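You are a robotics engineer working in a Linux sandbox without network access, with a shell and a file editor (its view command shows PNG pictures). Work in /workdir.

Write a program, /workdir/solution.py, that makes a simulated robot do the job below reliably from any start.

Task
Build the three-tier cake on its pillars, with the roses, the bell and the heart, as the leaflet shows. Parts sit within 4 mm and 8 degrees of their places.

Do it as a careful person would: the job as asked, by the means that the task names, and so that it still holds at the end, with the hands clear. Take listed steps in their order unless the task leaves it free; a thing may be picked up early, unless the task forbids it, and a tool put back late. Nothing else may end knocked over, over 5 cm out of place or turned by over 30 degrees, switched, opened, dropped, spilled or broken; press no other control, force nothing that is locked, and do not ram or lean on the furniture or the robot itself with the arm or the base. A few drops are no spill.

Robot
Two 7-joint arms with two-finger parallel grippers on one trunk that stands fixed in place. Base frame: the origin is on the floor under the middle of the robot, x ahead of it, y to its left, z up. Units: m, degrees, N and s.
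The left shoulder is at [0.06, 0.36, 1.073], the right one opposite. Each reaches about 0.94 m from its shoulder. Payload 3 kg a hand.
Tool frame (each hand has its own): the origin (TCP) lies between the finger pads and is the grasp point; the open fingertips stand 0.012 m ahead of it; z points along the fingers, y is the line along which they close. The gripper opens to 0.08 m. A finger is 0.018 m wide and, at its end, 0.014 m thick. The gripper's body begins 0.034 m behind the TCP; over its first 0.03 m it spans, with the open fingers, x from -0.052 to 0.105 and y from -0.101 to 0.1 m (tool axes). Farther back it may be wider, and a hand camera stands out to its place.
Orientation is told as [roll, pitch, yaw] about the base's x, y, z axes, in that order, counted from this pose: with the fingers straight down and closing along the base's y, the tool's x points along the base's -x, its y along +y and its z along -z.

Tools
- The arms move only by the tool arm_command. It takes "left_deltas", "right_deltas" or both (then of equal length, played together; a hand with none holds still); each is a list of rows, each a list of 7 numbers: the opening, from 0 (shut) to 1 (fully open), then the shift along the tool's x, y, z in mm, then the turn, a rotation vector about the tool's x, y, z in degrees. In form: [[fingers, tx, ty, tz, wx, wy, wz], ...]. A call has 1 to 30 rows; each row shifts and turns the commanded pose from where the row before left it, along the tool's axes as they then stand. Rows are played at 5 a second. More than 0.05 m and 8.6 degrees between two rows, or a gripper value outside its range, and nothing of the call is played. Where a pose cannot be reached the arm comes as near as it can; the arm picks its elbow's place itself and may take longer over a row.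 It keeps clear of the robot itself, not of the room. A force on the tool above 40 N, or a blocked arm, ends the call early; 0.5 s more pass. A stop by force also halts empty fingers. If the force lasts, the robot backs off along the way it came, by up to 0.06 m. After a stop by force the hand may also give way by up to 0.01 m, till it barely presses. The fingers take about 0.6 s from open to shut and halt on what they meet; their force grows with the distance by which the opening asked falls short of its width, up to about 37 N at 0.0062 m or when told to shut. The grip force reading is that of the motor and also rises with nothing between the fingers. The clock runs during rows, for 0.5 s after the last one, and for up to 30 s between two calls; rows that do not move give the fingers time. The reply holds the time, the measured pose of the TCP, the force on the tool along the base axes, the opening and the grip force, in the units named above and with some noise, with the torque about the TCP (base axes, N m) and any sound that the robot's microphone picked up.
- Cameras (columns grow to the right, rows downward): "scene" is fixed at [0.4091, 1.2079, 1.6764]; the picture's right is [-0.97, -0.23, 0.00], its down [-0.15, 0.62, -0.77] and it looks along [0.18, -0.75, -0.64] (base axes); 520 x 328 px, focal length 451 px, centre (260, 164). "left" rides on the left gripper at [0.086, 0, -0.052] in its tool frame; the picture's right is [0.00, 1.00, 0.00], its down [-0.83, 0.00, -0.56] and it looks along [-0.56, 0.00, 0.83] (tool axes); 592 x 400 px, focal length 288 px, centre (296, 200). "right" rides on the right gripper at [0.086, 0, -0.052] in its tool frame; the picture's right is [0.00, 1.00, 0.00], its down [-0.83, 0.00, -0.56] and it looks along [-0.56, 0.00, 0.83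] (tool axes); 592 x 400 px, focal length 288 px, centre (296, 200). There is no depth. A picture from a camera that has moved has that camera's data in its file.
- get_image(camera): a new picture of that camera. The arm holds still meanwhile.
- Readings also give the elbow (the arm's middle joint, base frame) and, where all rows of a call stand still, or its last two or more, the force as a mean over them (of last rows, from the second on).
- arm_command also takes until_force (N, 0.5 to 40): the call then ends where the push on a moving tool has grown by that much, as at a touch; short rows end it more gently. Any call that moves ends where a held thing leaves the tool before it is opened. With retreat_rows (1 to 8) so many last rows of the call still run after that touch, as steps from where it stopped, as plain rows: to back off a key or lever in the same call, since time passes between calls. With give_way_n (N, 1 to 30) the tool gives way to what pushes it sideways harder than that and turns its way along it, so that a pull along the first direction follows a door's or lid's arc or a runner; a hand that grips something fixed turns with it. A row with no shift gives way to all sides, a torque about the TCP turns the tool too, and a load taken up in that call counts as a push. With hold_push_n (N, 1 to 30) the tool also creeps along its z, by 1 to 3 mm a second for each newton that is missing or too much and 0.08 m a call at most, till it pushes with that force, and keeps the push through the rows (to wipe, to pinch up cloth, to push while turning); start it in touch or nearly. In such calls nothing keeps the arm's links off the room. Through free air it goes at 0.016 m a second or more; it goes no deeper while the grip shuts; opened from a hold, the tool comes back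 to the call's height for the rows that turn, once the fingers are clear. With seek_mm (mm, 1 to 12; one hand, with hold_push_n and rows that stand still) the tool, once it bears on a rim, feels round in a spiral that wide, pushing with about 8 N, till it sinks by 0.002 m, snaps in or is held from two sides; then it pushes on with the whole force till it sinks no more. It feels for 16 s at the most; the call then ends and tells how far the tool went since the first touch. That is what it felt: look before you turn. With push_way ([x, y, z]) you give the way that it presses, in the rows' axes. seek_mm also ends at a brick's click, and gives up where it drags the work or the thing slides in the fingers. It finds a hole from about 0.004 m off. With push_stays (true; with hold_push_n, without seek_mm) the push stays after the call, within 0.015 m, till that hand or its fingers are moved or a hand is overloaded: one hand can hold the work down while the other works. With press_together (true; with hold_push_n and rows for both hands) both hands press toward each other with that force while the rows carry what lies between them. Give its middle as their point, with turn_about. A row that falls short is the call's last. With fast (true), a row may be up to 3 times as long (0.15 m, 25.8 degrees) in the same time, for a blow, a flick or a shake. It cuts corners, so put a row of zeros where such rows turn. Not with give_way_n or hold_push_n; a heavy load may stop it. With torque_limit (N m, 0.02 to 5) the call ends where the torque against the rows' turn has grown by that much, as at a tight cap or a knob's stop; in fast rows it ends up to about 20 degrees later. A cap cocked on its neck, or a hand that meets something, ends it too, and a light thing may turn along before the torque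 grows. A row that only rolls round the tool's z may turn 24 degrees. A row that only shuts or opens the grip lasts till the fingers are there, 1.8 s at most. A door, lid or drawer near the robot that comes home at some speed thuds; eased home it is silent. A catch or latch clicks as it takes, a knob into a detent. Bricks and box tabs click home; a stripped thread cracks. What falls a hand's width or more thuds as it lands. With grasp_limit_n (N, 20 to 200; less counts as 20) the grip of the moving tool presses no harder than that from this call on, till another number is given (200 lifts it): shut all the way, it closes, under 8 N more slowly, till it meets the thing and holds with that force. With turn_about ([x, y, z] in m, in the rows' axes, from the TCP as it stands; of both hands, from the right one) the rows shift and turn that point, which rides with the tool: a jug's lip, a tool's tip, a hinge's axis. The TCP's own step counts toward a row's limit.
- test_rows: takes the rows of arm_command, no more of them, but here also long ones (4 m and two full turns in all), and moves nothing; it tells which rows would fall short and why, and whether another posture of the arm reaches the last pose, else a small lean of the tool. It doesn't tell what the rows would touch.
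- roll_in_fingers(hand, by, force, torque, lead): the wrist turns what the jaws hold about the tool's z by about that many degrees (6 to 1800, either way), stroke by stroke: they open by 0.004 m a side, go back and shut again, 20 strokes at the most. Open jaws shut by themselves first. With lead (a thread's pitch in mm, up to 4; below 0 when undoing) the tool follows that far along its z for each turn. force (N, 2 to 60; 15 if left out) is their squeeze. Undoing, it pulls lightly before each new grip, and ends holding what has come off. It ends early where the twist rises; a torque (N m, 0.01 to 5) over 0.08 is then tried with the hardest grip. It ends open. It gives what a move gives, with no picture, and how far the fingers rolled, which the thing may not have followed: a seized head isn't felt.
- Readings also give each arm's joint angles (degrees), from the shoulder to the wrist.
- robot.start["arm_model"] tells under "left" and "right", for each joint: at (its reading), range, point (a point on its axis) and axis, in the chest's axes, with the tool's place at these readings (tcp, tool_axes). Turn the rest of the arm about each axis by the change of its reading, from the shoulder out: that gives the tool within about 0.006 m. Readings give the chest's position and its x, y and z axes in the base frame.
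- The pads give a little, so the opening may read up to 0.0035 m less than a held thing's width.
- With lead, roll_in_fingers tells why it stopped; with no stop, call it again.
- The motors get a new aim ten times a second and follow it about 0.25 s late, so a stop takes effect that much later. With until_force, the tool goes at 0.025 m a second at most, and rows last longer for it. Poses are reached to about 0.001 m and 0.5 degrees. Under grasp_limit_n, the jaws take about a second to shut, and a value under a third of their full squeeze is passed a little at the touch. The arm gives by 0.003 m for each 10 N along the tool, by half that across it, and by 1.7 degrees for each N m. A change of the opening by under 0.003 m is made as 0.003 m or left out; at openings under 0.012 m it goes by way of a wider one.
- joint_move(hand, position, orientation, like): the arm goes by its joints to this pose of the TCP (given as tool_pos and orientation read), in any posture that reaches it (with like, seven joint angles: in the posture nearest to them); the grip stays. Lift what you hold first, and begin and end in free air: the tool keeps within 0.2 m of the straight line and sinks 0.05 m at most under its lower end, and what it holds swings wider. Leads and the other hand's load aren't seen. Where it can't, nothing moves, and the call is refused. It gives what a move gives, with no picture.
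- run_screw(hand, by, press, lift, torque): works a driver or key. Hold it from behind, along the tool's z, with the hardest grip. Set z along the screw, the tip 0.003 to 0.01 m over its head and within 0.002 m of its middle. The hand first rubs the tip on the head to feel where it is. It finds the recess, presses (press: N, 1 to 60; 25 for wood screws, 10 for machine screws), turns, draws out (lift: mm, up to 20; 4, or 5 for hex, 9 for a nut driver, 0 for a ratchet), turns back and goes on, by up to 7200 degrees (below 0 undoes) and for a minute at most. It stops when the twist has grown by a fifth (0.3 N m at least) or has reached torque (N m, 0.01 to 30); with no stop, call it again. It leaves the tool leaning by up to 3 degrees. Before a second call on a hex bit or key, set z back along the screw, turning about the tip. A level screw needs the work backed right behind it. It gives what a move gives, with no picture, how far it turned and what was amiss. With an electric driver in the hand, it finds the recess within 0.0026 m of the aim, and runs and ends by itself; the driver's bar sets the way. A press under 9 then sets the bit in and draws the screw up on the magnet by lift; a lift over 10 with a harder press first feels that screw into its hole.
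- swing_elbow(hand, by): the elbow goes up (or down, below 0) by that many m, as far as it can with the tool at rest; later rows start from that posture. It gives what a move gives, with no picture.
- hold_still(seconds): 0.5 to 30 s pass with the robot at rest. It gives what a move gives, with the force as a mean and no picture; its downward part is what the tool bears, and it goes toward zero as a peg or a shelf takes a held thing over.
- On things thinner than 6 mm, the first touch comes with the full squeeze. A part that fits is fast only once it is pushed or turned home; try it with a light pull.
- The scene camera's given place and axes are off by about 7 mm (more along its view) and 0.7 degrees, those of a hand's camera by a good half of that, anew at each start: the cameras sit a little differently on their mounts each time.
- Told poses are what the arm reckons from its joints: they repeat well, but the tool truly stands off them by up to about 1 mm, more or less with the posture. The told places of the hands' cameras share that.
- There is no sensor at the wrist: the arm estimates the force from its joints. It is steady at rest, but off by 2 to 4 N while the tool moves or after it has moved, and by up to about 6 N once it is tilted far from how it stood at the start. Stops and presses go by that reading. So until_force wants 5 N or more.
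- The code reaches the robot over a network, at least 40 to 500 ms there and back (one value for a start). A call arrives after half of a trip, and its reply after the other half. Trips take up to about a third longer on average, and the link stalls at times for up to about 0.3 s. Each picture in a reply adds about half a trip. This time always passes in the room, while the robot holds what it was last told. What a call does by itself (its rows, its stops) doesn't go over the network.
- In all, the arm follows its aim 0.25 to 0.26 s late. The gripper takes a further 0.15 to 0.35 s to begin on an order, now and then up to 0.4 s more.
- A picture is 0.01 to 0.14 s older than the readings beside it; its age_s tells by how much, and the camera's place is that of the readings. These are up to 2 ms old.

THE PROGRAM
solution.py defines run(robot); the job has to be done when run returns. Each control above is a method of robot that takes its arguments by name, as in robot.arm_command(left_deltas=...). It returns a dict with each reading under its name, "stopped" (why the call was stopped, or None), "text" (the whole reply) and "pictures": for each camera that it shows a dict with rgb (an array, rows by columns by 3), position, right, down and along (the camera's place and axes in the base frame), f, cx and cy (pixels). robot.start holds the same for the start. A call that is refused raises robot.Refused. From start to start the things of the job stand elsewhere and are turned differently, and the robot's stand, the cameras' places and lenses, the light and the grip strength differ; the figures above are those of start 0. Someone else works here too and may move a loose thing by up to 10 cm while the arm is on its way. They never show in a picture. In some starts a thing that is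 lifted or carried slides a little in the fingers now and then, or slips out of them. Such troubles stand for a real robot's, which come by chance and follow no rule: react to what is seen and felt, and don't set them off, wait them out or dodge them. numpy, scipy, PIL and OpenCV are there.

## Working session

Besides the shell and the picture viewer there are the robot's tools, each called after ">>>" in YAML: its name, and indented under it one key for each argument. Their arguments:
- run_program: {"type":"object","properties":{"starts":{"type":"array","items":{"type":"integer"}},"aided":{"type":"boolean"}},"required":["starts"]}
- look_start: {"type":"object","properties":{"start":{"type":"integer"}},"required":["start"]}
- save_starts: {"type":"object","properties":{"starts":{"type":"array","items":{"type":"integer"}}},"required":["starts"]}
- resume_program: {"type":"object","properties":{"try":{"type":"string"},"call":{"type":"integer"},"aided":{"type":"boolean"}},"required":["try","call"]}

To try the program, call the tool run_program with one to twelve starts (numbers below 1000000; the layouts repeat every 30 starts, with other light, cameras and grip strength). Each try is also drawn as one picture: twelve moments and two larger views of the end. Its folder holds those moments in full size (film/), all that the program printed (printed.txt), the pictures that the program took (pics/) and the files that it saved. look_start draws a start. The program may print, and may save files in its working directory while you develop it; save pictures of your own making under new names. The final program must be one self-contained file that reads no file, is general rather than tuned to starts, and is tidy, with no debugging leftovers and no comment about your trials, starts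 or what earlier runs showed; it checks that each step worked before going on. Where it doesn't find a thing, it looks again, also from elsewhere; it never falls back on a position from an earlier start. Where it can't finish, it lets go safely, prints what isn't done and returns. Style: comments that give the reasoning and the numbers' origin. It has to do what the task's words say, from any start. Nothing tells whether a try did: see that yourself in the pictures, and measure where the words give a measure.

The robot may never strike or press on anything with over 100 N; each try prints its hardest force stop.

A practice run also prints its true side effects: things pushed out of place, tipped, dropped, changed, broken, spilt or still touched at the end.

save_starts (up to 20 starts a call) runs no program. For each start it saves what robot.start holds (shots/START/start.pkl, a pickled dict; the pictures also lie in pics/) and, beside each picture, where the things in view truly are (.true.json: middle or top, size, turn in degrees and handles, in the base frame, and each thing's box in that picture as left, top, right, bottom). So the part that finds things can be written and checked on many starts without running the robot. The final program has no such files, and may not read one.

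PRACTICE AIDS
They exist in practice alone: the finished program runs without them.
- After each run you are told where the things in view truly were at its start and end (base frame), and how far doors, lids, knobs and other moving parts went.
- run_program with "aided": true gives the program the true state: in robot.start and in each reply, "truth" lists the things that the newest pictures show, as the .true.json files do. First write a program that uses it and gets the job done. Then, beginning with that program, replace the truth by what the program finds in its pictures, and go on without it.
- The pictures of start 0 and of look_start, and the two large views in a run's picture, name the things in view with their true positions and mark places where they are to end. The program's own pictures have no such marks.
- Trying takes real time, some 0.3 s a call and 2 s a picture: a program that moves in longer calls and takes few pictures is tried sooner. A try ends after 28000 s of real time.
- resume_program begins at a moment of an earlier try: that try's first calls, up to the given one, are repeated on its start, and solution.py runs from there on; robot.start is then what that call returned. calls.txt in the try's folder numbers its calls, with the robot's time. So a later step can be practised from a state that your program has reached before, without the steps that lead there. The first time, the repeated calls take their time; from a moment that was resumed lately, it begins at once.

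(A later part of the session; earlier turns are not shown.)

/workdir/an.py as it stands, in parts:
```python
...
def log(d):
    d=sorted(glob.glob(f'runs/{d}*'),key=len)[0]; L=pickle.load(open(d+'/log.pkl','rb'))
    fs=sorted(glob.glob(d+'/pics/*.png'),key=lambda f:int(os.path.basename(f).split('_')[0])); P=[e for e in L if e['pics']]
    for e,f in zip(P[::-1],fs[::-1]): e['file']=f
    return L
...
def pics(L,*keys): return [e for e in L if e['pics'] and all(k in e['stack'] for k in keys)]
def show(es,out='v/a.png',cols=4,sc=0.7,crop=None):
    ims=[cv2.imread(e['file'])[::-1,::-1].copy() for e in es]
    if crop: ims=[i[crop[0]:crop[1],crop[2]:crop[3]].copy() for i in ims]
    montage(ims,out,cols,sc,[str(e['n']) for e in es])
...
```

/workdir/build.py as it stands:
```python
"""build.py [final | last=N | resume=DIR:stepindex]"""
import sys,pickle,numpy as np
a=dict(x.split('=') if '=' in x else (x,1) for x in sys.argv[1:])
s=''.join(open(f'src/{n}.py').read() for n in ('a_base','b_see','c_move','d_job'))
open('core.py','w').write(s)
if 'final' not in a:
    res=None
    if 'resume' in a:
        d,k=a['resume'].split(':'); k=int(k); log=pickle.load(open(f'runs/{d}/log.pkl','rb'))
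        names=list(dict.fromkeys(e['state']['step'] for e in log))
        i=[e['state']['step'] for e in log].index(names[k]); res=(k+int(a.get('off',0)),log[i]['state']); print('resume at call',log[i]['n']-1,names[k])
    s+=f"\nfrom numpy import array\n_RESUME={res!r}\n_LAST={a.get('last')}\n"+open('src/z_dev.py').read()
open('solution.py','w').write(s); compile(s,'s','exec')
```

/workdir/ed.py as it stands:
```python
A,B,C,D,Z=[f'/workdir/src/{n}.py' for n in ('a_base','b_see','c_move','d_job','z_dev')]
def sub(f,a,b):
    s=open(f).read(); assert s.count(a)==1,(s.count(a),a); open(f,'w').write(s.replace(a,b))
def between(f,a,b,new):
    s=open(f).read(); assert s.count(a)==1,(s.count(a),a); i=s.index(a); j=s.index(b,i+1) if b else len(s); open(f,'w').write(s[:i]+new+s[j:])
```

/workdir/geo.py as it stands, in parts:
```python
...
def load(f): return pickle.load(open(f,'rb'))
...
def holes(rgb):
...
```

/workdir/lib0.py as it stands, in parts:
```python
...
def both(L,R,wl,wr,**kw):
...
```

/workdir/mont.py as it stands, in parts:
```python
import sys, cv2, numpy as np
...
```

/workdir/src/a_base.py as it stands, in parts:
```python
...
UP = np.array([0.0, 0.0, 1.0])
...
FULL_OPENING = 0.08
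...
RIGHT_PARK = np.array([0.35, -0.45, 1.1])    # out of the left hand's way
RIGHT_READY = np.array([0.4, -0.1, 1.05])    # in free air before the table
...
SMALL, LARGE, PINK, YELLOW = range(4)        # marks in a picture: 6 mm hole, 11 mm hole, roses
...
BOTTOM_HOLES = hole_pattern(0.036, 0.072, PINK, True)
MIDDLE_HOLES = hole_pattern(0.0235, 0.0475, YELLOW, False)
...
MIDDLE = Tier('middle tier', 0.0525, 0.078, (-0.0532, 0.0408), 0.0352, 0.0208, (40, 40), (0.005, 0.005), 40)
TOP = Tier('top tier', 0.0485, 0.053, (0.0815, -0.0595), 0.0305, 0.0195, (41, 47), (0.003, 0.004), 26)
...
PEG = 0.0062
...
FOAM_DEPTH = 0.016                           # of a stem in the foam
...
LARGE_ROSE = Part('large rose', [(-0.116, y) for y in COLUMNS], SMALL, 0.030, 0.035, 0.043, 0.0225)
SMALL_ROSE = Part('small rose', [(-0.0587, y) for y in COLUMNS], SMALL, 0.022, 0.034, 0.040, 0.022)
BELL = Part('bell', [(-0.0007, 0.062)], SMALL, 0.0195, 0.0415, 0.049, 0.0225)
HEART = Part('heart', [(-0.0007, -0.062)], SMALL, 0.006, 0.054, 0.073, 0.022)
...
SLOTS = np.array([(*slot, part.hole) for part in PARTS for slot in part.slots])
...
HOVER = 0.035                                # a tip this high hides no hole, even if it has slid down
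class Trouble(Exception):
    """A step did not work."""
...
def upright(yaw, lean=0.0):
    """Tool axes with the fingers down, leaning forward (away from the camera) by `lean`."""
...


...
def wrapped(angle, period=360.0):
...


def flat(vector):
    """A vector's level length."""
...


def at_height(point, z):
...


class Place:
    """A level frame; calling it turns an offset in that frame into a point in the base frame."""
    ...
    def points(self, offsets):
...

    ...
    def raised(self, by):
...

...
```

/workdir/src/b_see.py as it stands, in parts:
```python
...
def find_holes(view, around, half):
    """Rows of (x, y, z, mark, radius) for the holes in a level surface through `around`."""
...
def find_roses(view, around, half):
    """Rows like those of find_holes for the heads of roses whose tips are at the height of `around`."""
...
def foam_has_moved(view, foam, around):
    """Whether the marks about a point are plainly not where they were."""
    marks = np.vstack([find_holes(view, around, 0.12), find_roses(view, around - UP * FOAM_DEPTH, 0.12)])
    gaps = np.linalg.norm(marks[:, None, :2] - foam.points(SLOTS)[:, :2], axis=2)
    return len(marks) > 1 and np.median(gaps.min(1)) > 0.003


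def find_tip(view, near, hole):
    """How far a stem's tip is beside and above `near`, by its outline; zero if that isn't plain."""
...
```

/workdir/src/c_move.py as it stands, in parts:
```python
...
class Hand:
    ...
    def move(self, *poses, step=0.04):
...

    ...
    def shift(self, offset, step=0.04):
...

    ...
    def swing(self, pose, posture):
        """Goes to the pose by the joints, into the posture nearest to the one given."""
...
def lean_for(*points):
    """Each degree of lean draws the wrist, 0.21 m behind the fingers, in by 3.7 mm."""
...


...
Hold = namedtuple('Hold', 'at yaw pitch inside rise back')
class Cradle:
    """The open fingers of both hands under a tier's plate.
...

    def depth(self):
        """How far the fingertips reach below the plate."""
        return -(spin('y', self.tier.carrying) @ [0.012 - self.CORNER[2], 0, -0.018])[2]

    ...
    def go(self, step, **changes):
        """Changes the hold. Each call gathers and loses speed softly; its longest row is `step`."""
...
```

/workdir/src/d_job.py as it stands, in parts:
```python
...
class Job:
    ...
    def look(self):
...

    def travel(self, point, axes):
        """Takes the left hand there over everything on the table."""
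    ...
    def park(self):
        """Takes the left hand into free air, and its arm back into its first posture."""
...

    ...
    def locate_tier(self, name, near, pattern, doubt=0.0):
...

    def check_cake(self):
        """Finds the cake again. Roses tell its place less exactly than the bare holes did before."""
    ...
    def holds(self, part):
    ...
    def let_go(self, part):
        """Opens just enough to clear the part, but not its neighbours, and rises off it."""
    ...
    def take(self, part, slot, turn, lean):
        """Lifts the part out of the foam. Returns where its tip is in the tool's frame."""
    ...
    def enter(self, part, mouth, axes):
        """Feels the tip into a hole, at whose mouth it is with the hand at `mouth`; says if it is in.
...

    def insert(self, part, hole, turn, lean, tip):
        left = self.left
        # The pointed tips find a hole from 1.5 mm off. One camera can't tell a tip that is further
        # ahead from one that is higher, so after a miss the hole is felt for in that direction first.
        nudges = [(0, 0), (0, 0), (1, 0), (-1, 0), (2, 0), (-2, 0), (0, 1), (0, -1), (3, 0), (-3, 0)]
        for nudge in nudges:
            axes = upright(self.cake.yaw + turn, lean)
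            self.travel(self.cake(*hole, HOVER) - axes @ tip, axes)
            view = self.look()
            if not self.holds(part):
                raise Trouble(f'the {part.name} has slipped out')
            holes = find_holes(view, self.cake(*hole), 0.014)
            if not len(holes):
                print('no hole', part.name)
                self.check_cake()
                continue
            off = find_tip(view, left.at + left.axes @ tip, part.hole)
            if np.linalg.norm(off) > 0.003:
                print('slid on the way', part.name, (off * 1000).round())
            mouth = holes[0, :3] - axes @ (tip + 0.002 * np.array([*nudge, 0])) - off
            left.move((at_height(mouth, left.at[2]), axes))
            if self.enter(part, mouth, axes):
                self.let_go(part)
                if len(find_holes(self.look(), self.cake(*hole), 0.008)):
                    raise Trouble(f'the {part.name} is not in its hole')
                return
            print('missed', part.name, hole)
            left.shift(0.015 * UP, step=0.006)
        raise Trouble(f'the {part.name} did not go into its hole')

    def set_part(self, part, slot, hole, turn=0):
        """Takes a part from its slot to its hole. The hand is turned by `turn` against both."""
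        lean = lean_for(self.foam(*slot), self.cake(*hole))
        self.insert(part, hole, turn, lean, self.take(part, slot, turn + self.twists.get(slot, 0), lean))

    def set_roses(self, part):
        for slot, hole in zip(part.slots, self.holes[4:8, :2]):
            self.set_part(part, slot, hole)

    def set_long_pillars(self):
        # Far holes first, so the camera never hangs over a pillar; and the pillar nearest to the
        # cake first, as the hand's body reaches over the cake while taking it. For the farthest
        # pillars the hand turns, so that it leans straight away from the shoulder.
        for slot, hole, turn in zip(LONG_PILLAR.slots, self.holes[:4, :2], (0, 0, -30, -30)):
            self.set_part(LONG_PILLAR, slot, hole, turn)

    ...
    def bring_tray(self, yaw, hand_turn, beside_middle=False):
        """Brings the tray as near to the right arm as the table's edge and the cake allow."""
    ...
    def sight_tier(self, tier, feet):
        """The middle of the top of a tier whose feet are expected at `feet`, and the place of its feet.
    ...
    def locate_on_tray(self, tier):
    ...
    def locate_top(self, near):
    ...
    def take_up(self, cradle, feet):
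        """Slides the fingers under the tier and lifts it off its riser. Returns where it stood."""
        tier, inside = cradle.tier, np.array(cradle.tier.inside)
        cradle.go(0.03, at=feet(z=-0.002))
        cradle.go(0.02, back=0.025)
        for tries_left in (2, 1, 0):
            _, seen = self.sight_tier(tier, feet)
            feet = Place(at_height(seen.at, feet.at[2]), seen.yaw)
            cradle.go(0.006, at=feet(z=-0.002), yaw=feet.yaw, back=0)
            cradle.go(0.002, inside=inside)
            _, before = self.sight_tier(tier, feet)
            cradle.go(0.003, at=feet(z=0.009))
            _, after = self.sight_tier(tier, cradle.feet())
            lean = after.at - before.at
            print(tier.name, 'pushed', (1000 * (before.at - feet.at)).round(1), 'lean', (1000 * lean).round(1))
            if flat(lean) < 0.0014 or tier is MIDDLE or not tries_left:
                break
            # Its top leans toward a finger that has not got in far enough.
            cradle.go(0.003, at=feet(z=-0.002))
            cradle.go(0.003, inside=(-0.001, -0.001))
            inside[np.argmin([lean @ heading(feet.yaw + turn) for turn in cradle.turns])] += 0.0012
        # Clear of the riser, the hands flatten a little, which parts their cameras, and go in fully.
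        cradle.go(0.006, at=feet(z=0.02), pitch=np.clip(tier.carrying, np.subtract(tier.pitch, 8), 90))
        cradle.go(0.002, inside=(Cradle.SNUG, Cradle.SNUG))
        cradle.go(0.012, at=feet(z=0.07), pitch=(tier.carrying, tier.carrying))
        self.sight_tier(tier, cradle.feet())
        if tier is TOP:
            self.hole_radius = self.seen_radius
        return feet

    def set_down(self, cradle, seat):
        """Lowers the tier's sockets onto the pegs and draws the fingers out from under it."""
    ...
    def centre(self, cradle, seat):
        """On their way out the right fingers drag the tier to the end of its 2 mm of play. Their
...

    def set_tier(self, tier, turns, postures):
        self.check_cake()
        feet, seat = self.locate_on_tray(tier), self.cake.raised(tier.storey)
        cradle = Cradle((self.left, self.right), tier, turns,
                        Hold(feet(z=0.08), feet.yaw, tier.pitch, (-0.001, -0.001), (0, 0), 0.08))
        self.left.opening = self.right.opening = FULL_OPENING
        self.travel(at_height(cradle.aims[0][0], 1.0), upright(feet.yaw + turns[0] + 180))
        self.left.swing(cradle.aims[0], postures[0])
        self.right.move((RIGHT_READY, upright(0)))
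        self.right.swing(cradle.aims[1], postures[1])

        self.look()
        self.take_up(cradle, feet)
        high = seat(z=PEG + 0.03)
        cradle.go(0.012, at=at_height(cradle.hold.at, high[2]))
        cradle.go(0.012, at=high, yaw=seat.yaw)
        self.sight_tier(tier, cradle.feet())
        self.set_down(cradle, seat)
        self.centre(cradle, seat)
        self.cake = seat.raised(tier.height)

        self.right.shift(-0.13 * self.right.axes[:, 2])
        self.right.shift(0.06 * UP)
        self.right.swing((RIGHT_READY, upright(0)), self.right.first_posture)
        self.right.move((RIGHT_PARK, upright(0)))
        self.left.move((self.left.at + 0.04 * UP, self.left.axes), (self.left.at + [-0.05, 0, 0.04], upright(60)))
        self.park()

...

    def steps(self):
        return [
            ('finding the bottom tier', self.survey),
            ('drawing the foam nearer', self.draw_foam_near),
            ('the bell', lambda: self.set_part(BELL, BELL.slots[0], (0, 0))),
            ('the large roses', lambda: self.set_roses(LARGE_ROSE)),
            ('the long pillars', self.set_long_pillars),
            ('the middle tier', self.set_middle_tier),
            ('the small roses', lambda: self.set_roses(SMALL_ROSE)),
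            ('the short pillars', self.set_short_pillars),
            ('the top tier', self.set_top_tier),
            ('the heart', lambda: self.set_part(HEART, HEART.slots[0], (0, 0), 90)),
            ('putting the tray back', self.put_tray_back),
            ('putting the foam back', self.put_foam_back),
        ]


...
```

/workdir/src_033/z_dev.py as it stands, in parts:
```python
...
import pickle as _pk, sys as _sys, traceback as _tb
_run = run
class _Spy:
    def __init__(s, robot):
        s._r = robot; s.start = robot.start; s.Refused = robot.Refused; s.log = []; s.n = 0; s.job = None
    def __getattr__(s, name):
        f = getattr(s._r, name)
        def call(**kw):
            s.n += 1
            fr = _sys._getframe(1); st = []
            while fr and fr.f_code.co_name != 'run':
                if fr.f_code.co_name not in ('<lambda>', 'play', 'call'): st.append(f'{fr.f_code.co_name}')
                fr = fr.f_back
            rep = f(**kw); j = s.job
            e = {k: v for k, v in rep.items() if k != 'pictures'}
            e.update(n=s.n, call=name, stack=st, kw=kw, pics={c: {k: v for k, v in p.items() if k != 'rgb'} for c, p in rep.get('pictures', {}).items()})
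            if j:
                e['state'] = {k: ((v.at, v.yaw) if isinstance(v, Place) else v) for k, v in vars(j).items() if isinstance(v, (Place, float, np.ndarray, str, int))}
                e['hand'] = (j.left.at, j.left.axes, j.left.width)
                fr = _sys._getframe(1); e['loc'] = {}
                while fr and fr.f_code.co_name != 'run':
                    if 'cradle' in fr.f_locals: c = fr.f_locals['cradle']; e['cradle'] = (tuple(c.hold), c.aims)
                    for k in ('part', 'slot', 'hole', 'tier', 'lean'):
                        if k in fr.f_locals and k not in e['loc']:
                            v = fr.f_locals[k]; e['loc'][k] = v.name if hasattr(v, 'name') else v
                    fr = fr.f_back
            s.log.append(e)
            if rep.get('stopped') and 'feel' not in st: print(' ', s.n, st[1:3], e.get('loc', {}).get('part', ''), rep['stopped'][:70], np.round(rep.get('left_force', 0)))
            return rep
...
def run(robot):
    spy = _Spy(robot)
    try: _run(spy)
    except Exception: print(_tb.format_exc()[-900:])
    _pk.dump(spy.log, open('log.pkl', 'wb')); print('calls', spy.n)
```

```bash
cd /workdir && cat > e3.py <<'E'
from ed import *
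sub(D,"""                if len(find_holes(self.look(), self.cake(*hole), 0.008)):
                    raise Trouble(f'the {part.name} is not in its hole')
                return
""","""                return self.check_seat(part, holes[0, :3])
""")
sub(D,"    def insert(self,",'''    def check_seat(self, part, mouth):
        """A rose that is in its hole shows its head over it; any other part hides the hole."""
        for _ in range(2):
            view = self.look()
            if part in (LARGE_ROSE, SMALL_ROSE):
                if any(flat(rose[:3] - mouth) < 0.006 for rose in find_roses(view, mouth - UP * part.depth, 0.03)):
                    return
            elif not len(find_holes(view, mouth, 0.008)):
                return
            print('seat unsure', part.name)
            self.left.shift([-0.02, 0, 0.04])
        raise Trouble(f'the {part.name} is not in its hole')

    def insert(self,''')
E
python3 e3.py && python3 build.py last=3
```

```text
(no output)
```

>>> run_program:
  starts: [35,43,36]
  aided: true

```text
start 35: the program ran to its end; ended at 92 s after 53 calls; force stops 0; side effects: none; picture: runs/037_start35/film.png
truly, at the start (base frame, m): bottom cake tier middle [0.746, 0.196, 0.773], turned -96.0 degrees; middle cake tier middle [0.724, 0.6, 0.794], turned -103.0 degrees; top cake tier middle [0.833, 0.472, 0.792], turned -103.0 degrees; large sugar rose middle [0.614, -0.038, 0.766], turned -87.0 degrees; small sugar rose middle [0.671, -0.035, 0.764], turned -87.0 degrees; short pillar middle [0.787, -0.029, 0.78], turned -87.0 degrees; long pillar middle [0.847, -0.026, 0.789], turned -87.0 degrees; large sugar rose middle [0.617, -0.1, 0.766], turned -87.0 degrees; small sugar rose middle [0.674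, -0.097, 0.764], turned -87.0 degrees; short pillar middle [0.79, -0.091, 0.78], turned -87.0 degrees; long pillar middle [0.85, -0.088, 0.789], turned -87.0 degrees; large sugar rose middle [0.62, -0.162, 0.766], turned -87.0 degrees; small sugar rose middle [0.677, -0.159, 0.764], turned -87.0 degrees; short pillar middle [0.793, -0.153, 0.78], turned -87.0 degrees; long pillar middle [0.853, -0.15, 0.789], turned -87.0 degrees; large sugar rose middle [0.623, -0.224, 0.766], turned -87.0 degrees
truly, at the end (base frame, m): bottom cake tier middle [0.746, 0.196, 0.773], turned -96.0 degrees; middle cake tier middle [0.724, 0.6, 0.794], turned -103.0 degrees; top cake tier middle [0.833, 0.472, 0.792], turned -103.0 degrees; large sugar rose middle [0.459, -0.007, 0.766], turned -86.0 degrees; small sugar rose middle [0.517, -0.003, 0.764], turned -86.0 degrees; short pillar middle [0.633, 0.005, 0.78], turned -86.0 degrees; long pillar middle [0.691, 0.01, 0.79], turned -86.0 degrees; large sugar rose middle [0.465, -0.068, 0.765], turned -87.0 degrees; small sugar rose middle [0.52, -0.066, 0.764], turned -86.0 degrees; short pillar middle [0.637, -0.057, 0.78], turned -86.0 degrees; long pillar middle [0.695, -0.052, 0.79], turned -86.0 degrees; large sugar rose middle [0.467, -0.131, 0.766], turned -86.0 degrees; small sugar rose middle [0.524, -0.127, 0.764], turned -86.0 degrees; short pillar middle [0.641, -0.119, 0.78], turned -86.0 degrees; long pillar middle [0.699, -0.115, 0.79], turned -86.0 degrees; large sugar rose middle [0.472, -0.193, 0.766], turned -86.0 degrees
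The cake is built.
calls 53

start 43: the program ran to its end; ended at 77 s after 60 calls; force stops 0; side effects: none; picture: runs/037_start43/film.png
truly, at the start (base frame, m): bottom cake tier middle [0.719, 0.188, 0.773], turned -96.0 degrees; middle cake tier middle [0.728, 0.597, 0.794], turned -87.0 degrees; top cake tier middle [0.868, 0.503, 0.792], turned -87.0 degrees; large sugar rose middle [0.608, -0.011, 0.766], turned -88.0 degrees; small sugar rose middle [0.665, -0.009, 0.764], turned -88.0 degrees; short pillar middle [0.781, -0.006, 0.78], turned -88.0 degrees; long pillar middle [0.841, -0.004, 0.789], turned -88.0 degrees; large sugar rose middle [0.61, -0.073, 0.766], turned -88.0 degrees; small sugar rose middle [0.667, -0.071, 0.764], turned -88.0 degrees; short pillar middle [0.783, -0.068, 0.78], turned -88.0 degrees; long pillar middle [0.843, -0.066, 0.789], turned -88.0 degrees; large sugar rose middle [0.612, -0.135, 0.766], turned -88.0 degrees; small sugar rose middle [0.669, -0.133, 0.764], turned -88.0 degrees; short pillar middle [0.785, -0.13, 0.78], turned -88.0 degrees; long pillar middle [0.845, -0.128, 0.789], turned -88.0 degrees; large sugar rose middle [0.614, -0.197, 0.766], turned -88.0 degrees
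truly, at the end (base frame, m): bottom cake tier middle [0.719, 0.188, 0.773], turned -96.0 degrees; middle cake tier middle [0.728, 0.597, 0.794], turned -87.0 degrees; top cake tier middle [0.868, 0.503, 0.792], turned -87.0 degrees; large sugar rose middle [0.483, 0.026, 0.766], turned -90.0 degrees; small sugar rose middle [0.54, 0.026, 0.764], turned -90.0 degrees; short pillar middle [0.657, 0.026, 0.78], turned -90.0 degrees; long pillar middle [0.717, 0.026, 0.789], turned -90.0 degrees; large sugar rose middle [0.483, -0.037, 0.765], turned -88.0 degrees; small sugar rose middle [0.541, -0.037, 0.764], turned -90.0 degrees; short pillar middle [0.657, -0.036, 0.78], turned -90.0 degrees; long pillar middle [0.717, -0.036, 0.789], turned -90.0 degrees; large sugar rose middle [0.484, -0.099, 0.766], turned -90.0 degrees; small sugar rose middle [0.541, -0.098, 0.764], turned -90.0 degrees; short pillar middle [0.658, -0.098, 0.78], turned -90.0 degrees; long pillar middle [0.718, -0.098, 0.789], turned -90.0 degrees; large sugar rose middle [0.484, -0.16, 0.766], turned -90.0 degrees
foam has moved
The cake is built.
calls 60

start 36: the program ran to its end; ended at 70 s after 55 calls; force stops 0; side effects: none; picture: runs/037_start36/film.png
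truly, at the start (base frame, m): bottom cake tier middle [0.717, 0.214, 0.773], turned -99.0 degrees; middle cake tier middle [0.755, 0.588, 0.794], turned -94.0 degrees; top cake tier middle [0.883, 0.479, 0.792], turned -94.0 degrees; large sugar rose middle [0.598, -0.015, 0.766], turned -92.0 degrees; small sugar rose middle [0.655, -0.017, 0.764], turned -92.0 degrees; short pillar middle [0.771, -0.02, 0.78], turned -92.0 degrees; long pillar middle [0.831, -0.022, 0.789], turned -92.0 degrees; large sugar rose middle [0.596, -0.077, 0.766], turned -92.0 degrees; small sugar rose middle [0.653, -0.079, 0.764], turned -92.0 degrees; short pillar middle [0.769, -0.082, 0.78], turned -92.0 degrees; long pillar middle [0.829, -0.084, 0.789], turned -92.0 degrees; large sugar rose middle [0.594, -0.139, 0.766], turned -92.0 degrees; small sugar rose middle [0.651, -0.14, 0.764], turned -92.0 degrees; short pillar middle [0.767, -0.144, 0.78], turned -92.0 degrees; long pillar middle [0.827, -0.146, 0.789], turned -92.0 degrees; large sugar rose middle [0.592, -0.201, 0.766], turned -92.0 degrees
truly, at the end (base frame, m): bottom cake tier middle [0.717, 0.214, 0.773], turned -99.0 degrees; middle cake tier middle [0.755, 0.588, 0.794], turned -94.0 degrees; top cake tier middle [0.883, 0.479, 0.792], turned -94.0 degrees; large sugar rose middle [0.479, 0.019, 0.766], turned -92.0 degrees; small sugar rose middle [0.536, 0.018, 0.764], turned -92.0 degrees; short pillar middle [0.653, 0.015, 0.78], turned -92.0 degrees; long pillar middle [0.711, 0.015, 0.79], turned -92.0 degrees; large sugar rose middle [0.477, -0.043, 0.765], turned -91.0 degrees; small sugar rose middle [0.535, -0.044, 0.764], turned -92.0 degrees; short pillar middle [0.65, -0.046, 0.78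], turned -92.0 degrees; long pillar middle [0.71, -0.047, 0.79], turned -92.0 degrees; large sugar rose middle [0.476, -0.105, 0.766], turned -92.0 degrees; small sugar rose middle [0.534, -0.105, 0.764], turned -92.0 degrees; short pillar middle [0.65, -0.109, 0.78], turned -92.0 degrees; long pillar middle [0.708, -0.109, 0.79], turned -92.0 degrees; large sugar rose middle [0.474, -0.167, 0.766], turned -92.0 degrees
  49 ['insert', 'set_part'] bell stopped in row 24 (left hand): the force on the tool changed by as muc [-0.  2.  4.]
The cake is built.
calls 55
```

```bash
cd /workdir && python3 - <<'E'
from an import *
es=[]
for s in (35,43,36):
    L=log(f'037_start{s}')
    for e in pics(L):
        if e['stack'][1] in('take','insert','check_seat'):
            es.append(e); p,R,w=e['hand']; v=view(e)
            if e['stack'][1]=='take':
                foam=Place(*e['state']['foam']); h=find_holes(v,foam(*e['loc']['slot']),0.01)
                loc=R.T@(at_height(h[0] if len(h) else foam(*e['loc']['slot']),p[2]-BELL.grip)-p)
            find_tip(v,p+R@loc,SMALL); print(s,e['n'],e['stack'][1],round(w*1000,1),(loc*1000).round(1),(find_tip.raw*1000).round(1),round(find_tip.score,3))
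show(es,cols=3,sc=1.3,crop=(40,290,170,430))
L=log('037_start43')
for e in pics(L,'grasp')[:2]:
    v=view(e); foam=Place(*e['state']['foam']); a=foam(*e['loc']['slot']); marks=np.vstack([find_holes(v,a,0.12),find_roses(v,a-UP*FOAM_DEPTH,0.12)])
    print(e['n'],e['stack'][2],foam.at,foam.yaw,marks[:,3],np.linalg.norm(marks[:,None,:2]-foam.points(SLOTS)[:,:2],axis=2).min(1))
E
```

```text
35 42 take 21.1 [ 0.4 -0.1 41.5] [-0.1  0.6 -0.9] 0.095
35 44 insert 21.1 [ 0.4 -0.1 41.5] [ 0.   0.6 -1.2] 0.045
35 51 check_seat 27.0 [ 0.4 -0.1 41.5] [ 0.3  4.8 -6.3] 0.033
43 50 take 21.8 [-0.8  0.2 41.5] [ 0.   0.6 -0.3] 0.097
43 52 insert 21.8 [-0.8  0.2 41.5] [ 0.1  0.9 -0.3] 0.056
43 58 check_seat 27.8 [-0.8  0.2 41.5] [ 0.7  4.8 -7.5] 0.027
36 44 take 21.1 [-1.2  0.3 41.5] [-0.   0.6 -1.5] 0.089
36 46 insert 21.1 [-1.2  0.3 41.5] [ 0.1  0.6 -1.5] 0.044
36 53 check_seat 27.2 [-1.2  0.3 41.5] [ 0.5  4.8 -9. ] 0.037
25 draw_foam_near [ 0.7247 -0.1019  0.7594] 1.6513261930429122 [2. 2. 2. 3. 3. 3.] [0.0035 0.0024 0.0033 0.0039 0.0038 0.0037]
31 draw_foam_near [ 0.7261 -0.1015  0.7594] 1.7470791299941923 [2. 2. 2. 3. 3. 3.] [0.0015 0.0011 0.0005 0.0021 0.0015 0.0019]
```

View /workdir/v/a.png

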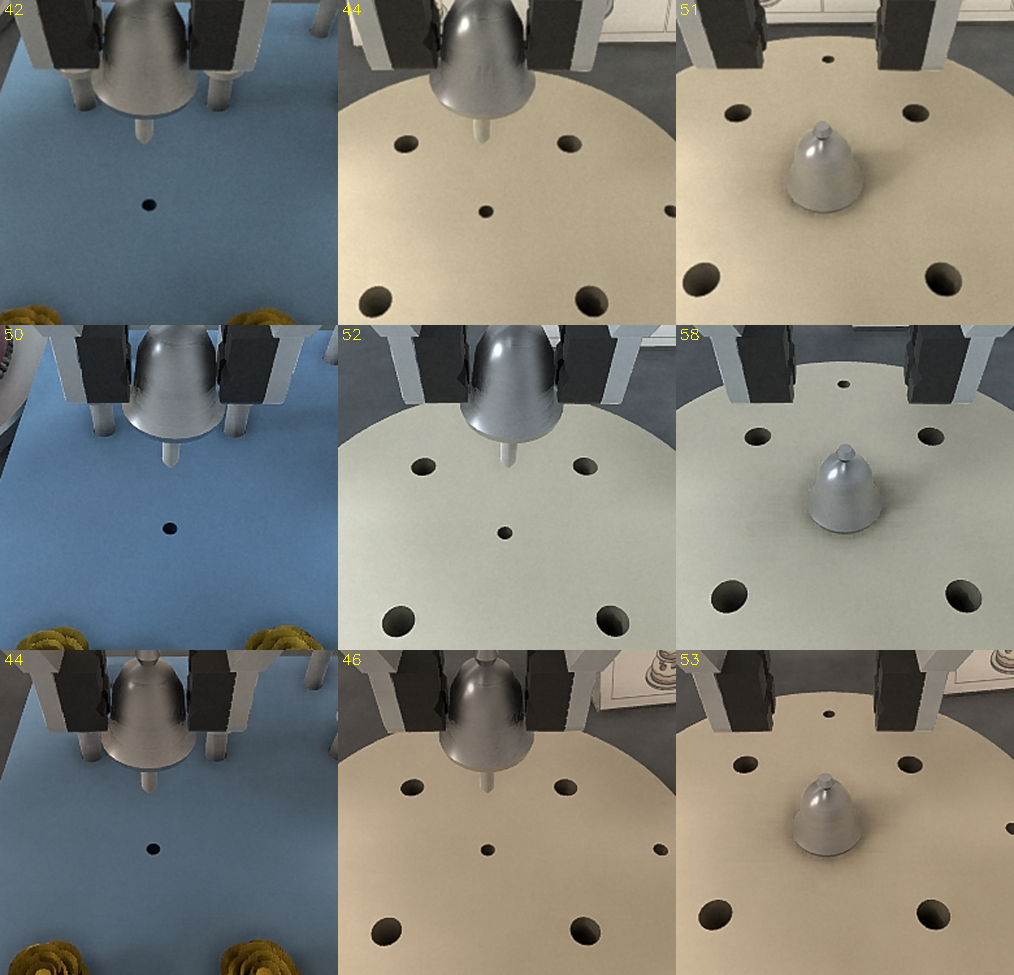

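```bash
cd /workdir && cat > e4.py <<'E'
from ed import *
sub(A,"SMALL, 0.0195, 0.0415, 0.049, 0.0225)","SMALL, 0.0213, 0.0415, 0.049, 0.0225)")
sub(B,"np.median(gaps.min(1)) > 0.003","np.median(gaps.min(1)) > 0.005")
between(D,"    def set_part(","    def set_roses",'''    def set_part(self, part, slot, hole, turn=0):
        """Takes a part from its slot to its hole. The hand is turned by `turn` against both."""
        lean = lean_for(self.foam(*slot), self.cake(*hole))
        tip = self.take(part, slot, turn + self.twists.get(slot, 0), lean)
        try:
            self.insert(part, hole, turn, lean, tip)
        except Trouble:
            if self.holds(part):    # it goes back into the foam
                axes = upright(self.foam.yaw + turn, lean)
                self.travel(self.foam(*slot, HOVER) - axes @ tip, axes)
                self.enter(part, self.foam(*slot, 0.004) - axes @ tip, axes)
                self.let_go(part)
            raise

''')
between(D,"    def set_tier(","    def steps(",'''    def abandon(self, cradle, feet):
        """Stands a tier that still lies on the fingers back on its riser, and draws them out."""
        tier = cradle.tier
        if min(cradle.hold.inside) > 0:
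            if cradle.hold.at[2] > feet.at[2] + 0.02:
                cradle.go(0.004, at=cradle.hold.at + 0.03 * UP, rise=(0, 0))
                cradle.go(0.012, at=at_height(feet.at, cradle.hold.at[2]), yaw=feet.yaw)
                cradle.go(0.012, at=feet(z=0.02), pitch=cradle.low_pitch())
                cradle.go(0.002, inside=tier.inside)
            cradle.go(0.003, at=feet(z=-0.002), pitch=tier.pitch)
        cradle.go(0.006, back=0.04)

    def withdraw(self):
        """Takes both hands away from a tier, the right one first, back along its fingers."""
        left, right = self.left, self.right
        right.shift(-0.13 * right.axes[:, 2])
        right.shift(0.06 * UP)
        right.swing((RIGHT_READY, upright(0)), right.first_posture)
        right.move((RIGHT_PARK, upright(0)))
        over = at_height(left.at, max(left.at[2] + 0.04, self.cake.at[2] + 0.05))
        left.move((over, left.axes), (over - [0.05, 0, 0], upright(60)))
        self.park()

    def reach_for(self, tier, turns, postures):
        """Brings both hands over the tier on the tray. Returns them and the place of its feet."""
        feet = self.locate_on_tray(tier)
        cradle = Cradle((self.left, self.right), tier, turns,
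                        Hold(feet(z=0.08), feet.yaw, tier.pitch, (-0.001, -0.001), (0, 0), 0.08))
        self.left.opening = self.right.opening = FULL_OPENING
        self.travel(at_height(cradle.aims[0][0], 1.0), upright(feet.yaw + turns[0] + 180))
        self.left.swing(cradle.aims[0], postures[0])
        self.right.move((RIGHT_READY, upright(0)))
        self.right.swing(cradle.aims[1], postures[1])
        return cradle, feet

    def is_still_there(self, tier, feet):
        try:
            return flat(self.sight_tier(tier, feet)[0] - feet.at) < 0.015
        except Trouble:
            return False

    def set_tier(self, tier, tray_yaw, hand_turn, turns, postures):
        for _ in range(3):
            self.bring_tray(tray_yaw, hand_turn, beside_middle=tier is MIDDLE)
            self.check_cake()
            cradle, feet = self.reach_for(tier, turns, postures)
            if self.is_still_there(tier, feet):
                break
            print('tier has moved')
            self.withdraw()
        else:
            raise Trouble(f'the {tier.name} does not stay where it is')
        seat = self.cake.raised(tier.storey)
        try:
            feet = self.take_up(cradle, feet)
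            high = seat(z=PEG + 0.03)
            cradle.go(0.012, at=at_height(cradle.hold.at, high[2]))
            cradle.go(0.012, at=high, yaw=seat.yaw)
            self.set_down(cradle, seat)
        except Trouble:
            self.abandon(cradle, feet)
            self.withdraw()
            raise
        self.cake = seat.raised(tier.height)
        self.centre(cradle, seat)
        self.withdraw()

    def set_middle_tier(self):
        self.set_tier(MIDDLE, 35, 90, (-98, 42), ([-41, 30, 9, 134, 72, 48, 22], [29, 80, 40, 66, -60, 9, -180]))
        self.holes = MIDDLE_HOLES
        self.cake = self.locate_tier(MIDDLE.name, self.cake, self.holes)

    def set_top_tier(self):
        turn = min(65, 66 - self.cake.yaw)
        self.set_tier(TOP, 15 - turn, -90, (turn - 150, turn),
                      ([-12, 49, -5, 94, 40, 80, 25], [55, 76, -2, 51, -72, 18, -91]))
        self.holes = None
        self.cake = self.locate_top(self.cake)

''')
sub(D,"pitch=np.clip(tier.carrying, np.subtract(tier.pitch, 8), 90))","pitch=cradle.low_pitch())")
sub(C,"    def depth(self):",'''    def low_pitch(self):
        """The hands' pitch just over the riser: a little flatter, which parts their cameras."""
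        return np.maximum(self.tier.carrying, np.subtract(self.tier.pitch, 8))

    def depth(self):''')
sub(D,"        # Clear of the riser, the hands flatten a little, which parts their cameras, and go in fully.\n","        # Clear of the riser, the fingers go in fully.\n")
sub(Z,"if rep.get('stopped') and 'feel' not in st:","if rep.get('stopped') and 'feel' not in st and 'enter' not in st:")
E
python3 e4.py && python3 build.py && python3 - <<'E'
from an import *
lay=pickle.load(open('lay.pkl','rb')); F=pickle.load(open('foams.pkl','rb')); o=[]
for d in sorted(glob.glob('runs/03[36]_start*')):
    L=pickle.load(open(d+'/log.pkl','rb')); st=L[-1]['state']; i=int(d.split('start')[1])%30
    if 'tray_home' not in st: continue
    t=Place(*st['tray_home']); f=st['foam_home']
    o.append((i,flat(t(*MIDDLE.on_tray)-lay[i]['M'][0])*1000,flat(f[0]-F[i][0])*1000))
print(np.array(o).round(1).T)
E
```

```text
[[ 0.  10.  12.  14.  16.  17.  19.  25.   3.   2.   4.   5.   6.   7.   8.   9.  11.  13.  15.  17. ]
 [ 1.   1.6  1.2  0.2  1.1  0.3  1.7  0.9  0.5  0.7  1.9  0.4  1.2  0.8  1.4  1.   0.9  0.7  1.   0.7]
 [ 1.   1.3  0.6  0.3  0.7  1.5  1.   0.3  1.   0.9  2.2  1.   0.8  0.7  1.3  0.6  1.8  1.7  1.1  0.9]]
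```

```bash
cd /workdir && python3 - <<'E'
from ed import *
sub(Z,"_run = run\n","""_run = run
_print = print; _notes = []
def print(*a):
    s = ' '.join(map(str, a)); _notes.append(s)
    if not s.startswith(('tray ', 'middle tier ', 'top tier ', 'foam [')): _print(s)
""")
sub(Z,"    _pk.dump(spy.log,","    open('notes.txt', 'w').write('\\n'.join(_notes))\n    _pk.dump(spy.log,")
E
python3 build.py && cat > ev.py <<'E'
"""ev.py RUN : worst errors of each kind of part against its place on the bottom tier, from the newest truth"""
from an import *
import sys
def ev(d):
    L=pickle.load(open(d+'/log.pkl','rb')); T=[e['truth'] for e in L if e.get('truth')][::-1]
    b=next(t for ts in T for t in ts if 'bottom' in t['name']); B_=Place(b['centre'],b['yaw']+90); o=''
    for name,offs,z in (('bell',[(0,0)],0.809),('large sugar',BOTTOM_HOLES[4:8,:2],0.806),('long pillar',BOTTOM_HOLES[:4,:2],0.802),('middle cake',[(0,0)],0.868),('small sugar',MIDDLE_HOLES[4:8,:2],0.893),('short pillar',MIDDLE_HOLES[:4,:2],0.895),('top cake',[(0,0)],0.949),('heart',[(0,0)],0.982)):
        E_=[]
        for off in offs:
            p=at_height(B_(*off),z); t=next((t for ts in T for t in ts if name in t['name'] and np.linalg.norm(t['centre']-p)<0.025),None)
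            if t: E_.append((flat(t['centre']-p)*1000,abs(t['centre'][2]-z)*1000,t['tilt'],abs(wrapped(t['yaw']-b['yaw'],90 if 'cake' in name else 180)) if name in('heart','middle cake','top cake') else 0))
        o+=f' {name.split()[0]}{len(E_)}:'+('/'.join(f'{v:.0f}' for v in np.max(E_,0)) if E_ else '-')
    st=L[-1]['state']
    for k in ('tray','foam'):
        if k+'_home' in st: o+=f' {k} {flat(st[k][0]-st[k+"_home"][0])*1000:.0f}/{st[k][1]-st[k+"_home"][1]:.0f}'
    ent=[e for e in L if e['stack'][0]=='enter']
    print(d.split('start')[1],o,'stops',sum(bool(e['stopped']) for e in ent))
for d in sorted(glob.glob(f'runs/{sys.argv[1]}_*'),key=lambda d:int(d.split('start')[1])): ev(d)
E
python3 ev.py 036
```

```text
31  bell0:- large4:1/0/0/0 long3:1/0/0/0 middle0:- small0:- short0:- top0:- heart0:- foam 135/-0 stops 0
32  bell0:- large4:1/0/0/0 long3:1/0/0/0 middle1:1/0/0/0 small3:1/0/0/0 short1:1/0/0/0 top0:- heart0:- tray 247/41 foam 139/0 stops 0
34  bell0:- large4:1/0/0/0 long3:1/0/0/0 middle1:0/0/0/1 small3:2/0/0/0 short3:1/0/0/0 top1:1/0/0/0 heart0:- tray 165/-46 foam 133/-0 stops 1
35  bell0:- large4:1/0/0/0 long3:1/0/0/0 middle0:- small0:- short0:- top0:- heart0:- tray 241/47 foam 158/-0 stops 3
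36  bell0:- large4:1/0/0/0 long3:1/0/0/0 middle1:1/0/0/0 small3:2/0/0/0 short3:2/0/0/0 top1:2/0/0/0 heart0:- tray 7/0 foam 24/-1 stops 7
37  bell0:- large4:1/0/0/0 long3:1/0/0/0 middle1:0/0/0/0 small3:1/0/0/0 short3:1/0/0/0 top1:1/0/0/1 heart0:- tray 12/0 foam 19/-1 stops 0
38  bell0:- large4:0/0/0/0 long3:1/0/0/0 middle1:2/0/0/0 small3:3/0/0/0 short0:- top0:- heart0:- tray 250/40 foam 150/-1 stops 3
39  bell0:- large4:1/0/0/0 long3:1/0/0/0 middle1:0/0/0/1 small3:1/0/0/0 short3:1/0/0/0 top1:1/0/0/2 heart0:- tray 10/0 foam 47/-15 stops 1
41  bell0:- large4:1/0/0/0 long3:1/0/0/0 middle1:1/0/0/1 small3:3/0/0/0 short3:3/0/0/0 top1:2/0/0/1 heart0:- tray 11/0 foam 43/-15 stops 1
43  bell0:- large4:1/0/0/0 long3:1/0/0/0 middle1:1/0/0/0 small3:1/0/0/0 short3:1/0/0/0 top1:2/0/0/1 heart0:- tray 15/1 foam 24/-1 stops 3
45  bell0:- large4:2/0/0/0 long3:1/0/0/0 middle1:2/0/0/1 small3:3/0/0/0 short3:2/0/0/0 top1:0/0/0/1 heart0:- tray 9/-0 foam 47/-14 stops 4
47  bell0:- large4:1/0/0/0 long3:1/0/0/0 middle1:1/0/0/1 small3:2/0/0/0 short3:1/0/0/0 top1:1/0/0/2 heart0:- tray 8/-0 foam 21/-2 stops 0
```

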